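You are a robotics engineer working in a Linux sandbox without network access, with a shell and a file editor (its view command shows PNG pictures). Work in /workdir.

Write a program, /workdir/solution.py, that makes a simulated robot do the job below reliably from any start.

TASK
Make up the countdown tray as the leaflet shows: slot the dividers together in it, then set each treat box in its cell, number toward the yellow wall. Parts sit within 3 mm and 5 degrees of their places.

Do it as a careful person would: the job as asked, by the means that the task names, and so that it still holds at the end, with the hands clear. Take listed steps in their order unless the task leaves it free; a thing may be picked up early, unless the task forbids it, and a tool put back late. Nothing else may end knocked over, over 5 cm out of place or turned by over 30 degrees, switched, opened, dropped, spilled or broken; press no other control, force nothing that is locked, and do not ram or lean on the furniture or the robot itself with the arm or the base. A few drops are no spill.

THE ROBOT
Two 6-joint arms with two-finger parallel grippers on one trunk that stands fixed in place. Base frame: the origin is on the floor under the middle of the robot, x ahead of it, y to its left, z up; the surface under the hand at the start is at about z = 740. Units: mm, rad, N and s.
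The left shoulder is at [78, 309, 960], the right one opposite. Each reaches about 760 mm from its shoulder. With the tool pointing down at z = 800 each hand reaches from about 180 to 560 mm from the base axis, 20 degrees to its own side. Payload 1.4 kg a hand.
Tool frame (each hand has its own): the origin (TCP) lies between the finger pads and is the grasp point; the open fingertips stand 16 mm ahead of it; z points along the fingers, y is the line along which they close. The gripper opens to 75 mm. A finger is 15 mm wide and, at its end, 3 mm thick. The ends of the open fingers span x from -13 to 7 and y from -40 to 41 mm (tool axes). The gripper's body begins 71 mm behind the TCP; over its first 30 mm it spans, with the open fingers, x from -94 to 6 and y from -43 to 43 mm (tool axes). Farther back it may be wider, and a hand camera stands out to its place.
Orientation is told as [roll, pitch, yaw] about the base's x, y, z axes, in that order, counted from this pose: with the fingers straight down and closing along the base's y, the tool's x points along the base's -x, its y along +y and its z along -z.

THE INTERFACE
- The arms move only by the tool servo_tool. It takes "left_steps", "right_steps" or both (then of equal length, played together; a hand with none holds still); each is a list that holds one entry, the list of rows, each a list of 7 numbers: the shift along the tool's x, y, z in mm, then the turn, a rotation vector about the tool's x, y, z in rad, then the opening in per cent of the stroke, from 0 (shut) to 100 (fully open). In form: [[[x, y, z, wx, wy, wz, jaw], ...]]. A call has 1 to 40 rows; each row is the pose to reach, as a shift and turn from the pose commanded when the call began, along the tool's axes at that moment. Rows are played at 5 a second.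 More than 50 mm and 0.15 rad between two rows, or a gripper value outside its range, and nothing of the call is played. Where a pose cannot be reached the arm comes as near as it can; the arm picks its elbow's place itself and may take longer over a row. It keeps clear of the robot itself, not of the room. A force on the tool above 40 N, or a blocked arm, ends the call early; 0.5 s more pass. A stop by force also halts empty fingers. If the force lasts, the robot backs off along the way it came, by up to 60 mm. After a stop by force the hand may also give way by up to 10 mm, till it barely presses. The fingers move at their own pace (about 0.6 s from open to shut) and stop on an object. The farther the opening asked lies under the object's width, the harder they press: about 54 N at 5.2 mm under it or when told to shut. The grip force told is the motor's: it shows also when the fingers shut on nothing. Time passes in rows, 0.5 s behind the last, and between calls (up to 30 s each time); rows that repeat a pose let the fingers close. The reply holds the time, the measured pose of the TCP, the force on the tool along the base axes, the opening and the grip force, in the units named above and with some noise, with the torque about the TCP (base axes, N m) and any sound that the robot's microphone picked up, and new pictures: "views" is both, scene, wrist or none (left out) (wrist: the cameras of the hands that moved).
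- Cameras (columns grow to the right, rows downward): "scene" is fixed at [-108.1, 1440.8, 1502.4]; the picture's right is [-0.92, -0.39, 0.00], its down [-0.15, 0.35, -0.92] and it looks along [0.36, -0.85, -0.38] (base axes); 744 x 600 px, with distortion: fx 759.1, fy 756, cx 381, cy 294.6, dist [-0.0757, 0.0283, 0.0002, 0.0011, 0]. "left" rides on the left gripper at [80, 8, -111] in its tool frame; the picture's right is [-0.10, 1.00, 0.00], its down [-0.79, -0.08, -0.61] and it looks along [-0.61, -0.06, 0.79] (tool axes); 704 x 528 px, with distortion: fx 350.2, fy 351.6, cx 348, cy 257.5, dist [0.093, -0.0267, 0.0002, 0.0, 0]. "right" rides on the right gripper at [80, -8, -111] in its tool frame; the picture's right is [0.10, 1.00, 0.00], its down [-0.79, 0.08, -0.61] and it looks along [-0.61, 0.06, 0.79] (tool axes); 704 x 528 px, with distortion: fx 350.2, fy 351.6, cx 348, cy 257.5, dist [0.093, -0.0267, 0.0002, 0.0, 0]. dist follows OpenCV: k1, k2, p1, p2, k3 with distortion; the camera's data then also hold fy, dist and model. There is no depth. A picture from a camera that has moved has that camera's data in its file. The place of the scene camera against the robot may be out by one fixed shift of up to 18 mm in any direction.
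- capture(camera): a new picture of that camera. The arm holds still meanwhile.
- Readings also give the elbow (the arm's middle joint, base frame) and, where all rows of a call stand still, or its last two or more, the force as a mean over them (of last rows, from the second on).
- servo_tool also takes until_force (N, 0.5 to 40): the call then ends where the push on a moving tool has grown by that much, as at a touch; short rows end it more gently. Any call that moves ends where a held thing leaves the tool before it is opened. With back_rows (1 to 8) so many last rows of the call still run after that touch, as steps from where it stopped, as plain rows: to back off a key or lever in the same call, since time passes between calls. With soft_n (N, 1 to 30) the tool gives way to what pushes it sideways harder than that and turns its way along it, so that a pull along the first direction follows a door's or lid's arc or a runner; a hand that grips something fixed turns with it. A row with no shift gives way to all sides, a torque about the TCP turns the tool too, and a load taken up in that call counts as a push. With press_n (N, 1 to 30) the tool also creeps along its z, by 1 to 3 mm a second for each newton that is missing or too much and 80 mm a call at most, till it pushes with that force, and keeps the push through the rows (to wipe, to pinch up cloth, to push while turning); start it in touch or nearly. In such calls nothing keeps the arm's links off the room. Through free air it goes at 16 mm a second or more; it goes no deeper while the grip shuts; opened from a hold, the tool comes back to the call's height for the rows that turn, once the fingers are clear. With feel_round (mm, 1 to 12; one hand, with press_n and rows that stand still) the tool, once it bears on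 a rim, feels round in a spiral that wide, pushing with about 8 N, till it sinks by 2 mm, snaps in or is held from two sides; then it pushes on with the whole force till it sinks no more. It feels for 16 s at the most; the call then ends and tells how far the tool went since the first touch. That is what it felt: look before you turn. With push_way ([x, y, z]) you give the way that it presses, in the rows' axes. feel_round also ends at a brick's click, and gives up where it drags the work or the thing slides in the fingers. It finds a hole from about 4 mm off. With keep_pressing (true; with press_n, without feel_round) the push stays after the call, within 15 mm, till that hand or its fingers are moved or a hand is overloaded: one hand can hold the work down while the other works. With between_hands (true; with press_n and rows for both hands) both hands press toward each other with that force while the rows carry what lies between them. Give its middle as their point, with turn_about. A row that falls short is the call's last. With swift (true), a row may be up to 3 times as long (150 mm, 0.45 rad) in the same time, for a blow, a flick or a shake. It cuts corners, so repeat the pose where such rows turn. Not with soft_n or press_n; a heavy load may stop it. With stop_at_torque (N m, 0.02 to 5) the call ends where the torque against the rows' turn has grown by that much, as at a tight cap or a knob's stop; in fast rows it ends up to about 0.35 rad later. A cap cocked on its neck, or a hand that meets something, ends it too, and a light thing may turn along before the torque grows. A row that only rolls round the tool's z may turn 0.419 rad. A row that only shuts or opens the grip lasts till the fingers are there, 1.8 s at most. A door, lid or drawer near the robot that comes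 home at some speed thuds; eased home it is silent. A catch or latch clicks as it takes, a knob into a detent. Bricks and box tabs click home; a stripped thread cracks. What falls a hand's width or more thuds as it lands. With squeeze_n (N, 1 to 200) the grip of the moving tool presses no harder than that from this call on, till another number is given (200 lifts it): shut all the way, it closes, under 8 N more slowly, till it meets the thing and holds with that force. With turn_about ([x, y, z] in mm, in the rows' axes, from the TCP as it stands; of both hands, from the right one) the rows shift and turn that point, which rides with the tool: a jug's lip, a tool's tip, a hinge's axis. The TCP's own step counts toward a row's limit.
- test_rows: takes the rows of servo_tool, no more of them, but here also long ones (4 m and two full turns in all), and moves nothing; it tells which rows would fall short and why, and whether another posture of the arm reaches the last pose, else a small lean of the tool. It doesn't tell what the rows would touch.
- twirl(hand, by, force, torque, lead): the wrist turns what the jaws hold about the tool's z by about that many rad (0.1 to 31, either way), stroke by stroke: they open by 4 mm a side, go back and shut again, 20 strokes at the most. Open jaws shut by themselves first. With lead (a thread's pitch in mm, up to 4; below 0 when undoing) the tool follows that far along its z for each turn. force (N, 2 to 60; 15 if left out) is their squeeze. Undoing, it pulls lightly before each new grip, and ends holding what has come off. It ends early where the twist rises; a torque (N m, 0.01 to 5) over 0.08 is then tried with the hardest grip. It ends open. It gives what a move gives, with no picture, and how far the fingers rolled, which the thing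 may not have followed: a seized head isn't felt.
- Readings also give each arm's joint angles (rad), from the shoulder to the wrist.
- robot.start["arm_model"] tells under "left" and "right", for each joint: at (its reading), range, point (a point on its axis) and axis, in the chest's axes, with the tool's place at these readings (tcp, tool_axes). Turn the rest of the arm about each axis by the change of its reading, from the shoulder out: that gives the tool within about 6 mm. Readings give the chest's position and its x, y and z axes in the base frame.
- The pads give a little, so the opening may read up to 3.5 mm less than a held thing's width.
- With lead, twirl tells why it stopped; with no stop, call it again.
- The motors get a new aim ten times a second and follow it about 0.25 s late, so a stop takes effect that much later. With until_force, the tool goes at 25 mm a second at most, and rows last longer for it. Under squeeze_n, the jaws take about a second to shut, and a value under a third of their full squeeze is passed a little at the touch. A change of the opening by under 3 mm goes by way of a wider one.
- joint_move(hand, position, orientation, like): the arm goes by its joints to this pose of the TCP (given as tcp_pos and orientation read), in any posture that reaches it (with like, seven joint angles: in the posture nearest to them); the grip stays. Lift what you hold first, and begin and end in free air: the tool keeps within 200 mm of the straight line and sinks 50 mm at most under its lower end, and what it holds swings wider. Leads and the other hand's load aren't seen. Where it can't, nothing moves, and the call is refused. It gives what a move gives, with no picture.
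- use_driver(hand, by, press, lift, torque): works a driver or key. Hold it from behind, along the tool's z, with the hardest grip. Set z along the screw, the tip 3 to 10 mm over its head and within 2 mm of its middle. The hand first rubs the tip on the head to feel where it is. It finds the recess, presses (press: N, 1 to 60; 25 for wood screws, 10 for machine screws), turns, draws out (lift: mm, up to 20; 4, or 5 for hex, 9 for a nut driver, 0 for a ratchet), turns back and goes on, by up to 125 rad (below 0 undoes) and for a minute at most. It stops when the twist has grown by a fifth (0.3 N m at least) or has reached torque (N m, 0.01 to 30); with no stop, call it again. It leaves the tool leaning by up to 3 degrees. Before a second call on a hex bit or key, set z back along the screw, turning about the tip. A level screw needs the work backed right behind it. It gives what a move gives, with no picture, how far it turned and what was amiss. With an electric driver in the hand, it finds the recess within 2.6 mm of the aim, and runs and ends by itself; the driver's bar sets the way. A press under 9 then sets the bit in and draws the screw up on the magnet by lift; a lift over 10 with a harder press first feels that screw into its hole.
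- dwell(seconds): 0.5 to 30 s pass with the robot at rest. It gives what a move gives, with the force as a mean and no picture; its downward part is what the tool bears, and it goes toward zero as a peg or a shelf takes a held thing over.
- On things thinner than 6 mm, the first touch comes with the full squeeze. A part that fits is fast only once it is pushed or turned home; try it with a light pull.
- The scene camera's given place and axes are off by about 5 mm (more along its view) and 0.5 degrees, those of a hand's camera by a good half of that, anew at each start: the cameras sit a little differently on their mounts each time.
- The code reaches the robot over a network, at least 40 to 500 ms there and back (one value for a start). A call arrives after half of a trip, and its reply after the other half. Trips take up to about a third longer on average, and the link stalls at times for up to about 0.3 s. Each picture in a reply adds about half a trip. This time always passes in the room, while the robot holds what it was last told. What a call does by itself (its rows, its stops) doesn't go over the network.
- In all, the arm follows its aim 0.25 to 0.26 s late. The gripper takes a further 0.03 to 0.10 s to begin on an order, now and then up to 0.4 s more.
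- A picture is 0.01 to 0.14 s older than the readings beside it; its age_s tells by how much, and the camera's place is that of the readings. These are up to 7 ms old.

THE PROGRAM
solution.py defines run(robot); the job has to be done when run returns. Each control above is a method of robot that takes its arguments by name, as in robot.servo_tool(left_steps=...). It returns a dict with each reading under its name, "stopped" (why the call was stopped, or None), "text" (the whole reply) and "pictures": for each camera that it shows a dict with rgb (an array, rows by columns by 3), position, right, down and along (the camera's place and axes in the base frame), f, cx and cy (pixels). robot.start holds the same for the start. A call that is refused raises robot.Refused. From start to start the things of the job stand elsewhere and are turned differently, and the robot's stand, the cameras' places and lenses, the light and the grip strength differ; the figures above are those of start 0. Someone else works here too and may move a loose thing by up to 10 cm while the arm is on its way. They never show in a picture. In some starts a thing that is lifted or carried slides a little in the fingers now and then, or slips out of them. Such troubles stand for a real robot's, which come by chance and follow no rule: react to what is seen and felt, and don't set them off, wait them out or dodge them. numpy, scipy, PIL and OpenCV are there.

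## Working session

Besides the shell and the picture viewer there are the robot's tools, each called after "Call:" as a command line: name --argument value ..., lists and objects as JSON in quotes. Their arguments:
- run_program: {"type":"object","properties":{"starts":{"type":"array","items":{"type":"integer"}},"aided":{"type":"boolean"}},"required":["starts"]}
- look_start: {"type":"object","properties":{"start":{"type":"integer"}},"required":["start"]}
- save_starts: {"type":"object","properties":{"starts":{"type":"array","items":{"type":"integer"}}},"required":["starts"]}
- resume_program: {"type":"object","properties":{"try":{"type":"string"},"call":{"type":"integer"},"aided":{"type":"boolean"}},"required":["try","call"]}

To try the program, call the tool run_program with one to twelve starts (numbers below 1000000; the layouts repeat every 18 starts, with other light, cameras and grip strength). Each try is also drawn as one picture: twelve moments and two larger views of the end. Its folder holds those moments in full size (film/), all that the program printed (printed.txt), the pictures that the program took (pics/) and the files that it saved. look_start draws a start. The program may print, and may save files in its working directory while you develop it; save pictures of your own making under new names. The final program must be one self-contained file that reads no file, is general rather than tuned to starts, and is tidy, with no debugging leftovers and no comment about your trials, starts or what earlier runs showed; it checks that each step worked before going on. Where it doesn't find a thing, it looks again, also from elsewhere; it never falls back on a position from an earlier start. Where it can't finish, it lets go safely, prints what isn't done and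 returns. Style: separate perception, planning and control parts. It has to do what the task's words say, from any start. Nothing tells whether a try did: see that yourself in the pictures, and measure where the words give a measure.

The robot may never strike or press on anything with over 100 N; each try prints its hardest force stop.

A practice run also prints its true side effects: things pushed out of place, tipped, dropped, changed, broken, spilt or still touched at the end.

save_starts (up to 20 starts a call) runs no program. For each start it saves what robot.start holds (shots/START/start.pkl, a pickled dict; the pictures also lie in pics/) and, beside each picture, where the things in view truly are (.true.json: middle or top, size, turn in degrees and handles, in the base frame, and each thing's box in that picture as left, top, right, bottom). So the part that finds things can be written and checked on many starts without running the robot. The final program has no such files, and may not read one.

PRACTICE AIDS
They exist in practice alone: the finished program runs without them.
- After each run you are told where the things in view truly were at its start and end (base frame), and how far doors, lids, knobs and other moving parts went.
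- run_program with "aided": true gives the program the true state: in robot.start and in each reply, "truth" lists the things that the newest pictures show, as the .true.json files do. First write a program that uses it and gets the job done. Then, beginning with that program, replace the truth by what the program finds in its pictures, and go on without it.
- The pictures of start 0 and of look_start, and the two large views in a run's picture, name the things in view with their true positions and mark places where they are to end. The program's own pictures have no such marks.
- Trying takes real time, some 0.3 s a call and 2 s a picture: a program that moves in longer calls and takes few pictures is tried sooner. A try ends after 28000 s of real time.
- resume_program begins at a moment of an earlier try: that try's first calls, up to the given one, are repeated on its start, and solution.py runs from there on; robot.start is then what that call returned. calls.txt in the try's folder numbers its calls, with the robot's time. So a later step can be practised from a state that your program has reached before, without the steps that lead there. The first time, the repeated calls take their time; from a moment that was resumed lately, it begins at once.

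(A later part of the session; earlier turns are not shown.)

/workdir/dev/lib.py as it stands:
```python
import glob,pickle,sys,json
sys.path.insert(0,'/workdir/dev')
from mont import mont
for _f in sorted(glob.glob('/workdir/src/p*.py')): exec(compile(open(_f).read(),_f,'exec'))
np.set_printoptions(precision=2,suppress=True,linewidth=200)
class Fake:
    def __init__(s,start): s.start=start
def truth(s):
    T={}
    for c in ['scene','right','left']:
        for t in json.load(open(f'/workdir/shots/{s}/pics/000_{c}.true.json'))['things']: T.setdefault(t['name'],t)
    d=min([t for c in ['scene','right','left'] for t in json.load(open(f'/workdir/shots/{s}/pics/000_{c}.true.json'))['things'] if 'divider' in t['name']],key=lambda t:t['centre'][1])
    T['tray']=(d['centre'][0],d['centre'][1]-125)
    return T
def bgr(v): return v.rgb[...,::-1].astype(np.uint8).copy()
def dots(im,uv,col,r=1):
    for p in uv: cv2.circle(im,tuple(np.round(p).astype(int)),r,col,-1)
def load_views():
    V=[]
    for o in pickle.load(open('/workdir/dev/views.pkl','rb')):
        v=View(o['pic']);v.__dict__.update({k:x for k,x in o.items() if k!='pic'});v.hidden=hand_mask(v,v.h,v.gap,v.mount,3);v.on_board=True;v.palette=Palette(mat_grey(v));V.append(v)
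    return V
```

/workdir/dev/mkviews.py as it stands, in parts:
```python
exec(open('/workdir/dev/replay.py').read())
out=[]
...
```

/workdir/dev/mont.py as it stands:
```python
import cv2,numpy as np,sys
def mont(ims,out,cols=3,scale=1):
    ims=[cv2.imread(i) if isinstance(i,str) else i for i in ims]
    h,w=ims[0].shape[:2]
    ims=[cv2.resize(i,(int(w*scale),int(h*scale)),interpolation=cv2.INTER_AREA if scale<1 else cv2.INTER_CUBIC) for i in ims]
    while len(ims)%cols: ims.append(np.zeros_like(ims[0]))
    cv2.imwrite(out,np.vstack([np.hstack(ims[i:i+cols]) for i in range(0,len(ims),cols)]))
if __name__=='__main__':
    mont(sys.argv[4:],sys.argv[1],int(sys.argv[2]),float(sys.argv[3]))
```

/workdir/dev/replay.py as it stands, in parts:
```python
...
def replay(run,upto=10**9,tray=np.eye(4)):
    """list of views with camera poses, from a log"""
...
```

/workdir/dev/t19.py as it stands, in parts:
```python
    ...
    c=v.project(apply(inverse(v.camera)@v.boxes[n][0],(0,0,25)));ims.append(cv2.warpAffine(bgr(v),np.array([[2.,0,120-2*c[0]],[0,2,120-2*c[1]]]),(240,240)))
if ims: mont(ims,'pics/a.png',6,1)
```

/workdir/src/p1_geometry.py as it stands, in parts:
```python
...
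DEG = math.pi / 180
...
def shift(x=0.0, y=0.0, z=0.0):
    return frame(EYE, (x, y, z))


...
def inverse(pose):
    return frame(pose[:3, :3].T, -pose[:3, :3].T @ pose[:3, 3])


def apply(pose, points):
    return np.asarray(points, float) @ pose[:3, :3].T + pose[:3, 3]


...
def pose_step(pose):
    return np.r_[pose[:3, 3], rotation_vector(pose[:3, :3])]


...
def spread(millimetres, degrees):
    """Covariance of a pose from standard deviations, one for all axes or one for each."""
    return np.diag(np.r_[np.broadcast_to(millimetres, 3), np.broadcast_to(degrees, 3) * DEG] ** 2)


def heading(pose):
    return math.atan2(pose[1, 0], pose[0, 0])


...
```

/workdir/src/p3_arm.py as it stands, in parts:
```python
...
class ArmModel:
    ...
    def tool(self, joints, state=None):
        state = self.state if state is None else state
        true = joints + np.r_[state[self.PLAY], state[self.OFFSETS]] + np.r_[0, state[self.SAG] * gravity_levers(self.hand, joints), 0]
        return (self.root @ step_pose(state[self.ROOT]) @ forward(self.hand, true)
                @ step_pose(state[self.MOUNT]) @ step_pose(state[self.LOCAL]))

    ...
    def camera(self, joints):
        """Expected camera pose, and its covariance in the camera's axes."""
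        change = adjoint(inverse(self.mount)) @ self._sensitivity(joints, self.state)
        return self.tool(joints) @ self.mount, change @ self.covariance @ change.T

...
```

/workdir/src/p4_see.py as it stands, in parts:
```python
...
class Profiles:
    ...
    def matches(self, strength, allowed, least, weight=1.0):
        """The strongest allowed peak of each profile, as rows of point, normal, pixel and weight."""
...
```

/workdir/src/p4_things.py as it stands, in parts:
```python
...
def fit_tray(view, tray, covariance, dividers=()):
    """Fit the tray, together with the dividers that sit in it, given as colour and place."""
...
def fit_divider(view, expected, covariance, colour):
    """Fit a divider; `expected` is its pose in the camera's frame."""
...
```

```bash
cd /workdir; cat > dev/t20.py <<'E'
exec(open('/workdir/dev/replay.py').read())
V=replay('006',132)
pickle.dump(V,open('/tmp/V006.pkl','wb')) if 0 else None
ims=[]
def show(v,f,tag):
    im=(255*(bgr(v)/255.)**0.7).astype(np.uint8)
    im=cv2.resize(im,None,fx=2,fy=2,interpolation=cv2.INTER_CUBIC)
    ok=np.abs(f.errors)<.8
    dots(im,f.matches[ok,5:7]*2+.5,(0,255,0),1);dots(im,f.matches[~ok,5:7]*2+.5,(0,0,255),1)
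    cv2.putText(im,tag,(420,30),0,1,(0,0,255),2);ims.append(im[:760,400:1000])
for y,c,idx in ((125,'black',(29,33,35,37,39,43,46,48)),(209,'black',(53,57,59,61,63,67,72,74)),(251,'purple',(105,109,111,113,115,119,124,126))):
    held=None
    for k,i in enumerate(idx):
        v=V[i];t=fit_tray(v,np.eye(4),spread((1,1,.1),(.05,.05,.5)));T=v.camera@t.pose
        if k<3: exp=shift(y=y);cov=spread((1,.5,.2),(1,.2,.3))
        else: exp=v.tool@held;cov=spread((2,.3,2),(.5,2,.5))
        f=fit_divider(v,inverse(v.camera)@exp,cov,c);P=v.camera@f.pose
        h=inverse(v.tool)@P
        if k==2: held=inverse(v.tool)@shift(y=y)
        print(i,'tray',t.inliers,T[:2,3],'%.2f'%(heading(T)/DEG),'div',f.inliers,len(f.errors),'sd',np.sqrt(np.diag(f.covariance))*[1,1,1,57,57,57],'d',pose_step(inverse(exp)@P)*[1,1,1,57,57,57],'ends',apply(inverse(T)@P,(-80.5,0,0)),apply(inverse(T)@P,(80.5,0,0)))
        if k in(0,2,5,7): show(v,f,str(i))
mont(ims,'pics/a.png',4,.62)
E
python dev/t20.py
```

```text
29 tray 212 [-0.03  0.29] 0.02 div 100 116 sd [0.48 0.1  0.2  0.27 0.2  0.07] d [-0.25  0.23 -0.01  0.3   0.01 -0.08] ends [-80.66 125.09   0.01] [ 80.34 124.8    0.01]
33 tray 141 [0.13 0.24] -0.14 div 142 150 sd [0.11 0.07 0.19 0.18 0.18 0.05] d [ 0.55  0.13 -0.05 -0.05  0.04 -0.05] ends [-80.38 124.77   0.05] [ 80.62 125.01  -0.06]
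35 tray 155 [-0.1   0.21] -0.26 div 68 70 sd [0.11 0.15 0.2  0.23 0.18 0.14] d [ 0.47  0.15  0.01  0.45 -0.04  0.04] ends [-80.49 124.53   0.01] [ 80.51 125.37   0.19]
37 tray 172 [0.12 0.17] -0.13 div 75 75 sd [0.17 0.16 1.74 0.21 0.44 0.14] d [ 0.55  0.1   0.05  0.11 -0.3   0.1 ] ends [-80.56 124.29  20.31] [ 80.44 124.65  20.95]
39 tray 271 [0.05 0.15] 0.02 div 63 63 sd [0.19 0.16 1.78 0.22 0.54 0.14] d [ 0.21  0.07 -0.11  0.06  0.43  0.06] ends [-27.78  82.8   63.48] [-26.31 -78.18  61.42]
43 tray 236 [0.03 0.23] 0.03 div 60 62 sd [0.19 0.16 1.78 0.22 0.54 0.15] d [ 0.53  0.08  0.09  0.09 -0.28  0.09] ends [-27.27  78.67  38.97] [-27.48 -82.32  39.84]
46 tray 238 [0.1  0.08] 0.02 div 63 63 sd [0.18 0.16 1.78 0.22 0.51 0.14] d [ 0.41  0.07 -0.01  0.08 -0.09  0.05] ends [-25.99  79.14  29.93] [-25.87 -81.86  31.5 ]
48 tray 252 [-0.16  0.53] -0.05 div 56 56 sd [0.68 0.16 1.78 0.23 1.45 0.17] d [ 0.71  0.08 -0.14 -0.    0.28 -0.13] ends [-25.84  80.66   9.19] [-26.63 -80.33   8.36]
53 tray 156 [-0.37  0.45] -0.10 div 63 67 sd [0.69 0.12 0.19 0.35 0.19 0.15] d [-0.12  0.12 -0.01  0.1   0.01  0.06] ends [-80.6  208.44   0.09] [ 80.4  208.9    0.05]
57 tray 119 [-0.38  0.04] 0.01 div 130 136 sd [0.44 0.06 0.18 0.17 0.13 0.05] d [ 0.09 -0.01  0.   -0.02  0.05 -0.01] ends [-79.99 208.98   0.15] [ 81.01 208.92   0.04]
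59 tray 120 [-0.39 -0.01] 0.02 div 75 79 sd [0.49 0.08 0.19 0.2  0.18 0.09] d [ 0.31 -0.02  0.04  0.48  0.04  0.03] ends [-79.72 208.98   0.18] [ 81.28 209.     0.09]
61 tray 136 [-0.29  0.14] 0.06 div 70 72 sd [1.15 0.16 1.24 0.25 0.8  0.15] d [ 0.05 -0.07  0.27  0.06  0.01  0.03] ends [-82.32 209.3   19.11] [ 78.67 208.82  17.74]
63 tray 203 [0.   0.78] -0.09 div 70 74 sd [1.06 0.16 1.22 0.22 0.78 0.14] d [ 0.34 -0.09  0.26 -0.06 -0.12  0.09] ends [27.85 83.46 65.69] [ 30.58 -77.52  65.66]
67 tray 202 [-0.15  0.57] -0.02 div 77 77 sd [1.05 0.15 1.22 0.21 0.78 0.14] d [ 0.23 -0.1   0.36 -0.1  -0.13  0.07] ends [27.18 78.76 40.16] [ 26.31 -82.24  40.79]
72 tray 168 [-0.21  1.02] -0.07 div 84 84 sd [1.03 0.15 1.22 0.2  0.78 0.13] d [ 0.2  -0.11  0.36 -0.13 -0.14  0.04] ends [29.6  78.06 29.74] [ 29.77 -82.92  32.46]
74 tray 70 [-0.21  0.86] -0.25 div 81 81 sd [1.16 0.14 1.26 0.21 0.84 0.14] d [ 0.31 -0.2   0.38 -0.34 -0.36 -0.14] ends [32.1  74.1  19.74] [ 32.18 -86.42  32.18]
105 tray 129 [ 0.88 -0.74] -0.06 div 87 95 sd [0.6  0.12 0.19 0.29 0.19 0.09] d [-0.04  0.06 -0.    0.07  0.   -0.01] ends [-81.68 251.73  -0.  ] [ 79.32 251.87  -0.02]
109 tray 38 [ 0.01 -0.12] -0.01 div 157 165 sd [0.32 0.07 0.18 0.16 0.14 0.04] d [0.11 0.02 0.02 0.11 0.06 0.02] ends [-80.46 251.1    0.11] [ 80.54 251.19  -0.05]
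111 tray 39 [ 0.16 -0.18] -0.06 div 76 76 sd [0.35 0.11 0.2  0.19 0.19 0.1 ] d [ 0.31 -0.06  0.03  0.31  0.04  0.15] ends [-80.6  250.84   0.08] [ 80.39 251.42  -0.03]
113 tray 70 [ 0.47 -0.33] -0.12 div 81 81 sd [0.98 0.15 1.46 0.2  0.91 0.15] d [-0.02 -0.1   0.75 -0.02 -0.06  0.13] ends [-83.18 250.65  19.43] [ 77.81 251.96  18.45]
115 tray 196 [ 0.98 -0.79] 0.11 div 78 78 sd [0.98 0.16 1.47 0.2  0.95 0.15] d [-0.23 -0.05  0.8   0.06  0.13  0.12] ends [-82.55  26.14  62.12] [78.45 25.34 61.77]
119 tray 194 [ 1.05 -0.9 ] 0.10 div 74 75 sd [0.98 0.16 1.48 0.21 0.96 0.14] d [-0.22 -0.04  0.84  0.02  0.07  0.11] ends [-79.96  26.61  39.36] [81.03 27.04 37.91]
124 tray 149 [ 0.6  -0.88] 0.10 div 78 79 sd [1.   0.15 1.49 0.21 1.07 0.14] d [-0.33 -0.03  0.87 -0.01  0.22  0.09] ends [-78.27  26.15  30.85] [82.73 26.1  31.77]
126 tray 132 [ 0.46 -1.33] 0.08 div 71 72 sd [1.1  0.15 1.52 0.23 1.19 0.15] d [-0.09 -0.03  0.58  0.04 -0.55  0.  ] ends [-69.41  26.22  20.67] [91.29 25.83 30.56]
```

View /workdir/pics/a.png

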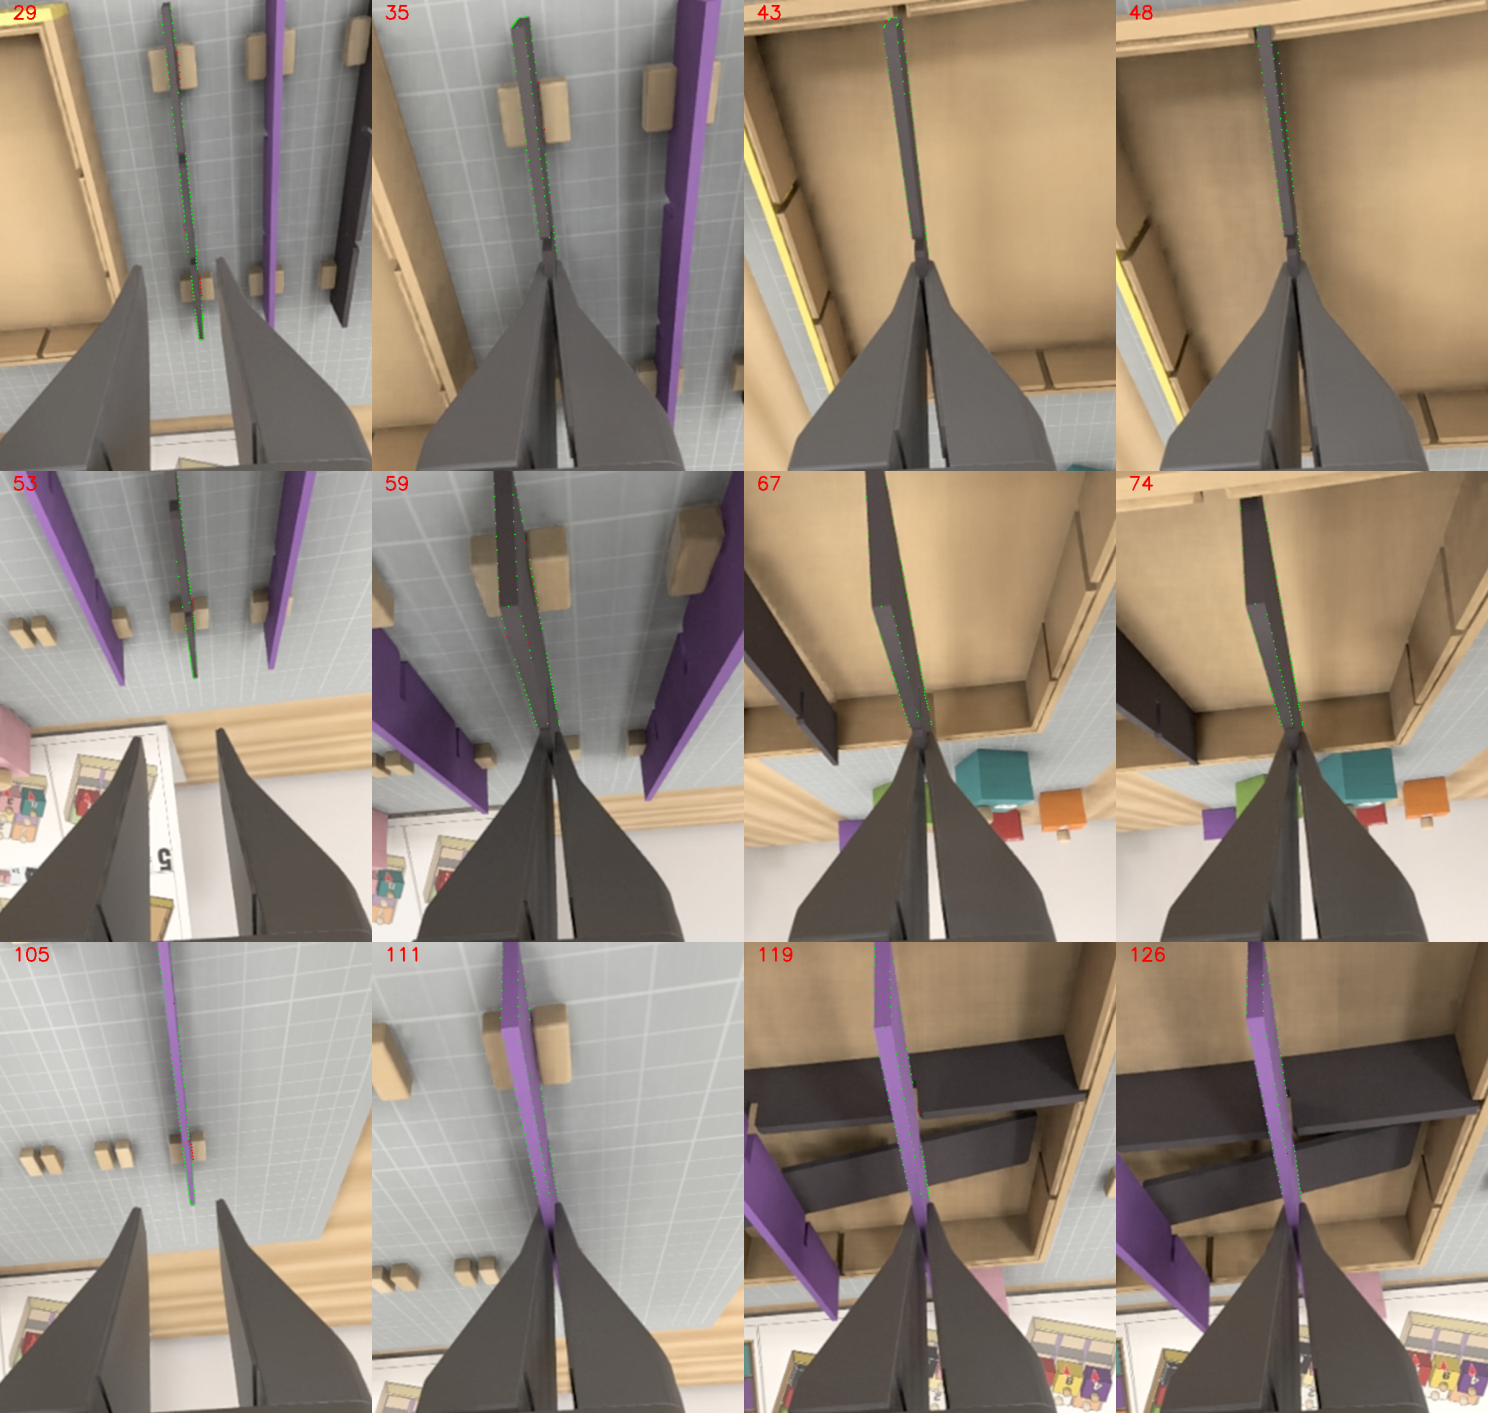

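```bash
cd /workdir; ls runs/005*/ runs/005*/film; cat start0/pics/000_scene.true.json 2>/dev/null | head -50; python -c "
import json;d=json.load(open('shots/2/pics/000_scene.true.json'));print([k for k in d]);print([t for t in d['things'] if 'tray' in t['name'] or 'board' in t['name'] or 'red' in t['name']]);print({k:v for k,v in d.items() if k!='things'})"
```

```text
runs/005_start20/:
calls.txt
film
film.png
log.pkl
pics
printed.txt
solution.py

runs/005_start20/film:
00_0s.png
01_12s.png
02_26s.png
03_38s.png
04_51s.png
05_65s.png
06_76s.png
07_89s.png
08_102s.png
09_116s.png
10_132s.png
11_144s.png
['time_s', 'things']
[{'name': 'red treat box', 'centre': [661.0, -244.0, 775.0], 'size': [47.0, 47.0, 58.0], 'yaw': -32.0, 'tilt': 0, 'foot_top_z': [746.0, 803.0], 'box': [339, 274, 371, 305]}, {'name': 'countdown tray', 'centre': [530.0, -5.0, 762.0], 'size': [169.0, 169.0, 32.0], 'yaw': -90.0, 'tilt': 0, 'foot_top_z': [746.0, 778.0], 'box': [324, 309, 444, 366]}, {'name': 'countdown project board', 'centre': [565.0, -55.0, 747.0], 'size': [800.0, 300.0, 14.0], 'yaw': -90.0, 'tilt': 0, 'foot_top_z': [740.0, 754.0], 'box': [221, 275, 473, 444]}]
{'time_s': 0.0}
```

View /workdir/runs/005_start20/film.png

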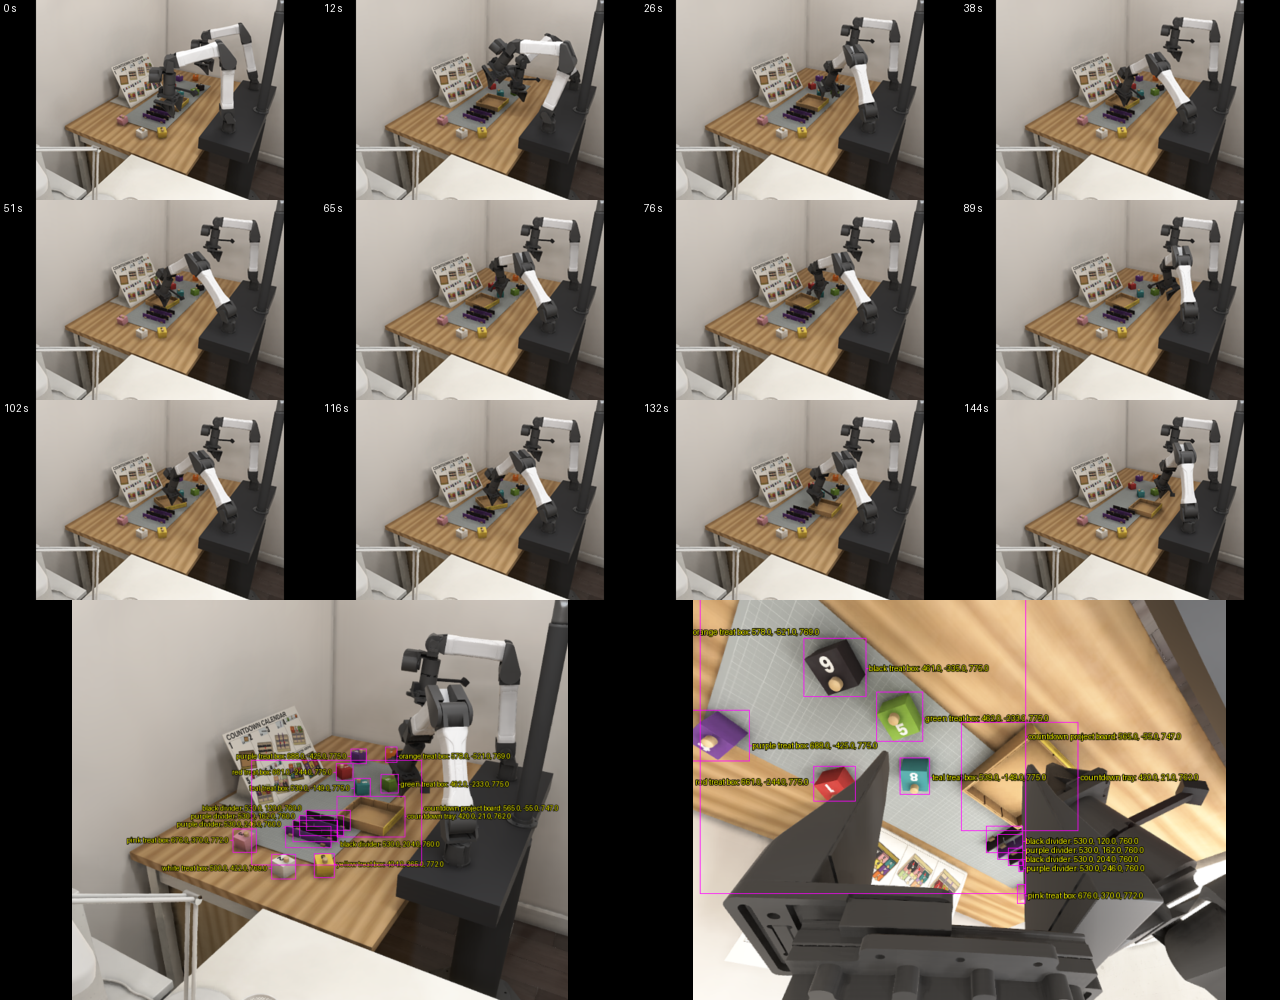

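```bash
cd /workdir; cat > /tmp/a.py <<'E'
exec(open('/workdir/dev/lib.py').read())
for s in range(18):
    T=truth(s);tr=T['tray']
    B=[(n.split()[0],round(t['centre'][0]-tr[0]),round(t['centre'][1]-tr[1]),t['tilt']) for n,t in T.items() if 'treat' in n]
    print(s,tr,len(B),[b for b in B if b[1]>140], 'near',[(b[0],b[1]+tr[0],b[2]+tr[1]) for b in B if b[1]+tr[0]<280])
E
python /tmp/a.py; python - <<'E'
import sys,cv2
sys.path.insert(0,'/workdir/dev')
from mont import mont
mont([cv2.imread(f'/workdir/shots/{s}/pics/000_scene.png')[130:480,60:560] for s in (1,3,4,6,8,9,11,13,14)],'/workdir/pics/a.png',3,1)
E
```

```text
0 (530.0, 45.0) 8 [('yellow', 143, 162, 0)] near []
1 (480.0, -155.0) 9 [('green', 150, -82, 0), ('yellow', 166, 311, 0), ('black', 147, -212, 0)] near []
2 (530.0, -5.0) 9 [('purple', 158, -420, 0), ('pink', 146, 375, 9)] near []
3 (480.0, -55.0) 9 [('teal', 156, -500, 0), ('pink', 151, 221, 0), ('black', 164, -132, 0)] near []
4 (480.0, -55.0) 9 [('green', 160, -133, 0), ('pink', 181, 339, 0)] near [('yellow', 250.0, 193.0)]
5 (530.0, 145.0) 9 [('teal', 179, -359, 0)] near []
6 (530.0, 195.0) 9 [('black', 169, -371, 0)] near []
7 (530.0, 95.0) 9 [('white', 184, 356, 12), ('purple', 191, -379, 11), ('yellow', 191, 220, 11), ('red', 162, -129, 0)] near []
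8 (530.0, -5.0) 8 [('green', 147, -365, 0)] near []
9 (530.0, -5.0) 9 [('white', 147, 221, 0), ('black', 141, -297, 0)] near []
10 (480.0, -5.0) 8 [('green', 154, -111, 0), ('yellow', 160, 179, 0)] near [('black', 250.0, -335.0)]
11 (530.0, -5.0) 9 [('red', 177, -200, 0), ('pink', 141, 323, 0)] near []
12 (480.0, 45.0) 9 [('green', 153, -59, 0)] near [('purple', 232.0, -221.0)]
13 (530.0, 45.0) 9 [('yellow', 158, 237, 0), ('black', 164, -217, 0)] near []
14 (480.0, -55.0) 9 [] near [('white', 252.0, 259.0)]
15 (480.0, 95.0) 9 [('orange', 159, -392, 0), ('pink', 161, 44, 0)] near []
16 (530.0, 95.0) 9 [('red', 172, -123, 0)] near []
17 (480.0, 45.0) 9 [('green', 159, -378, 0), ('yellow', 171, 324, 0), ('black', 207, -509, 0)] near []
```

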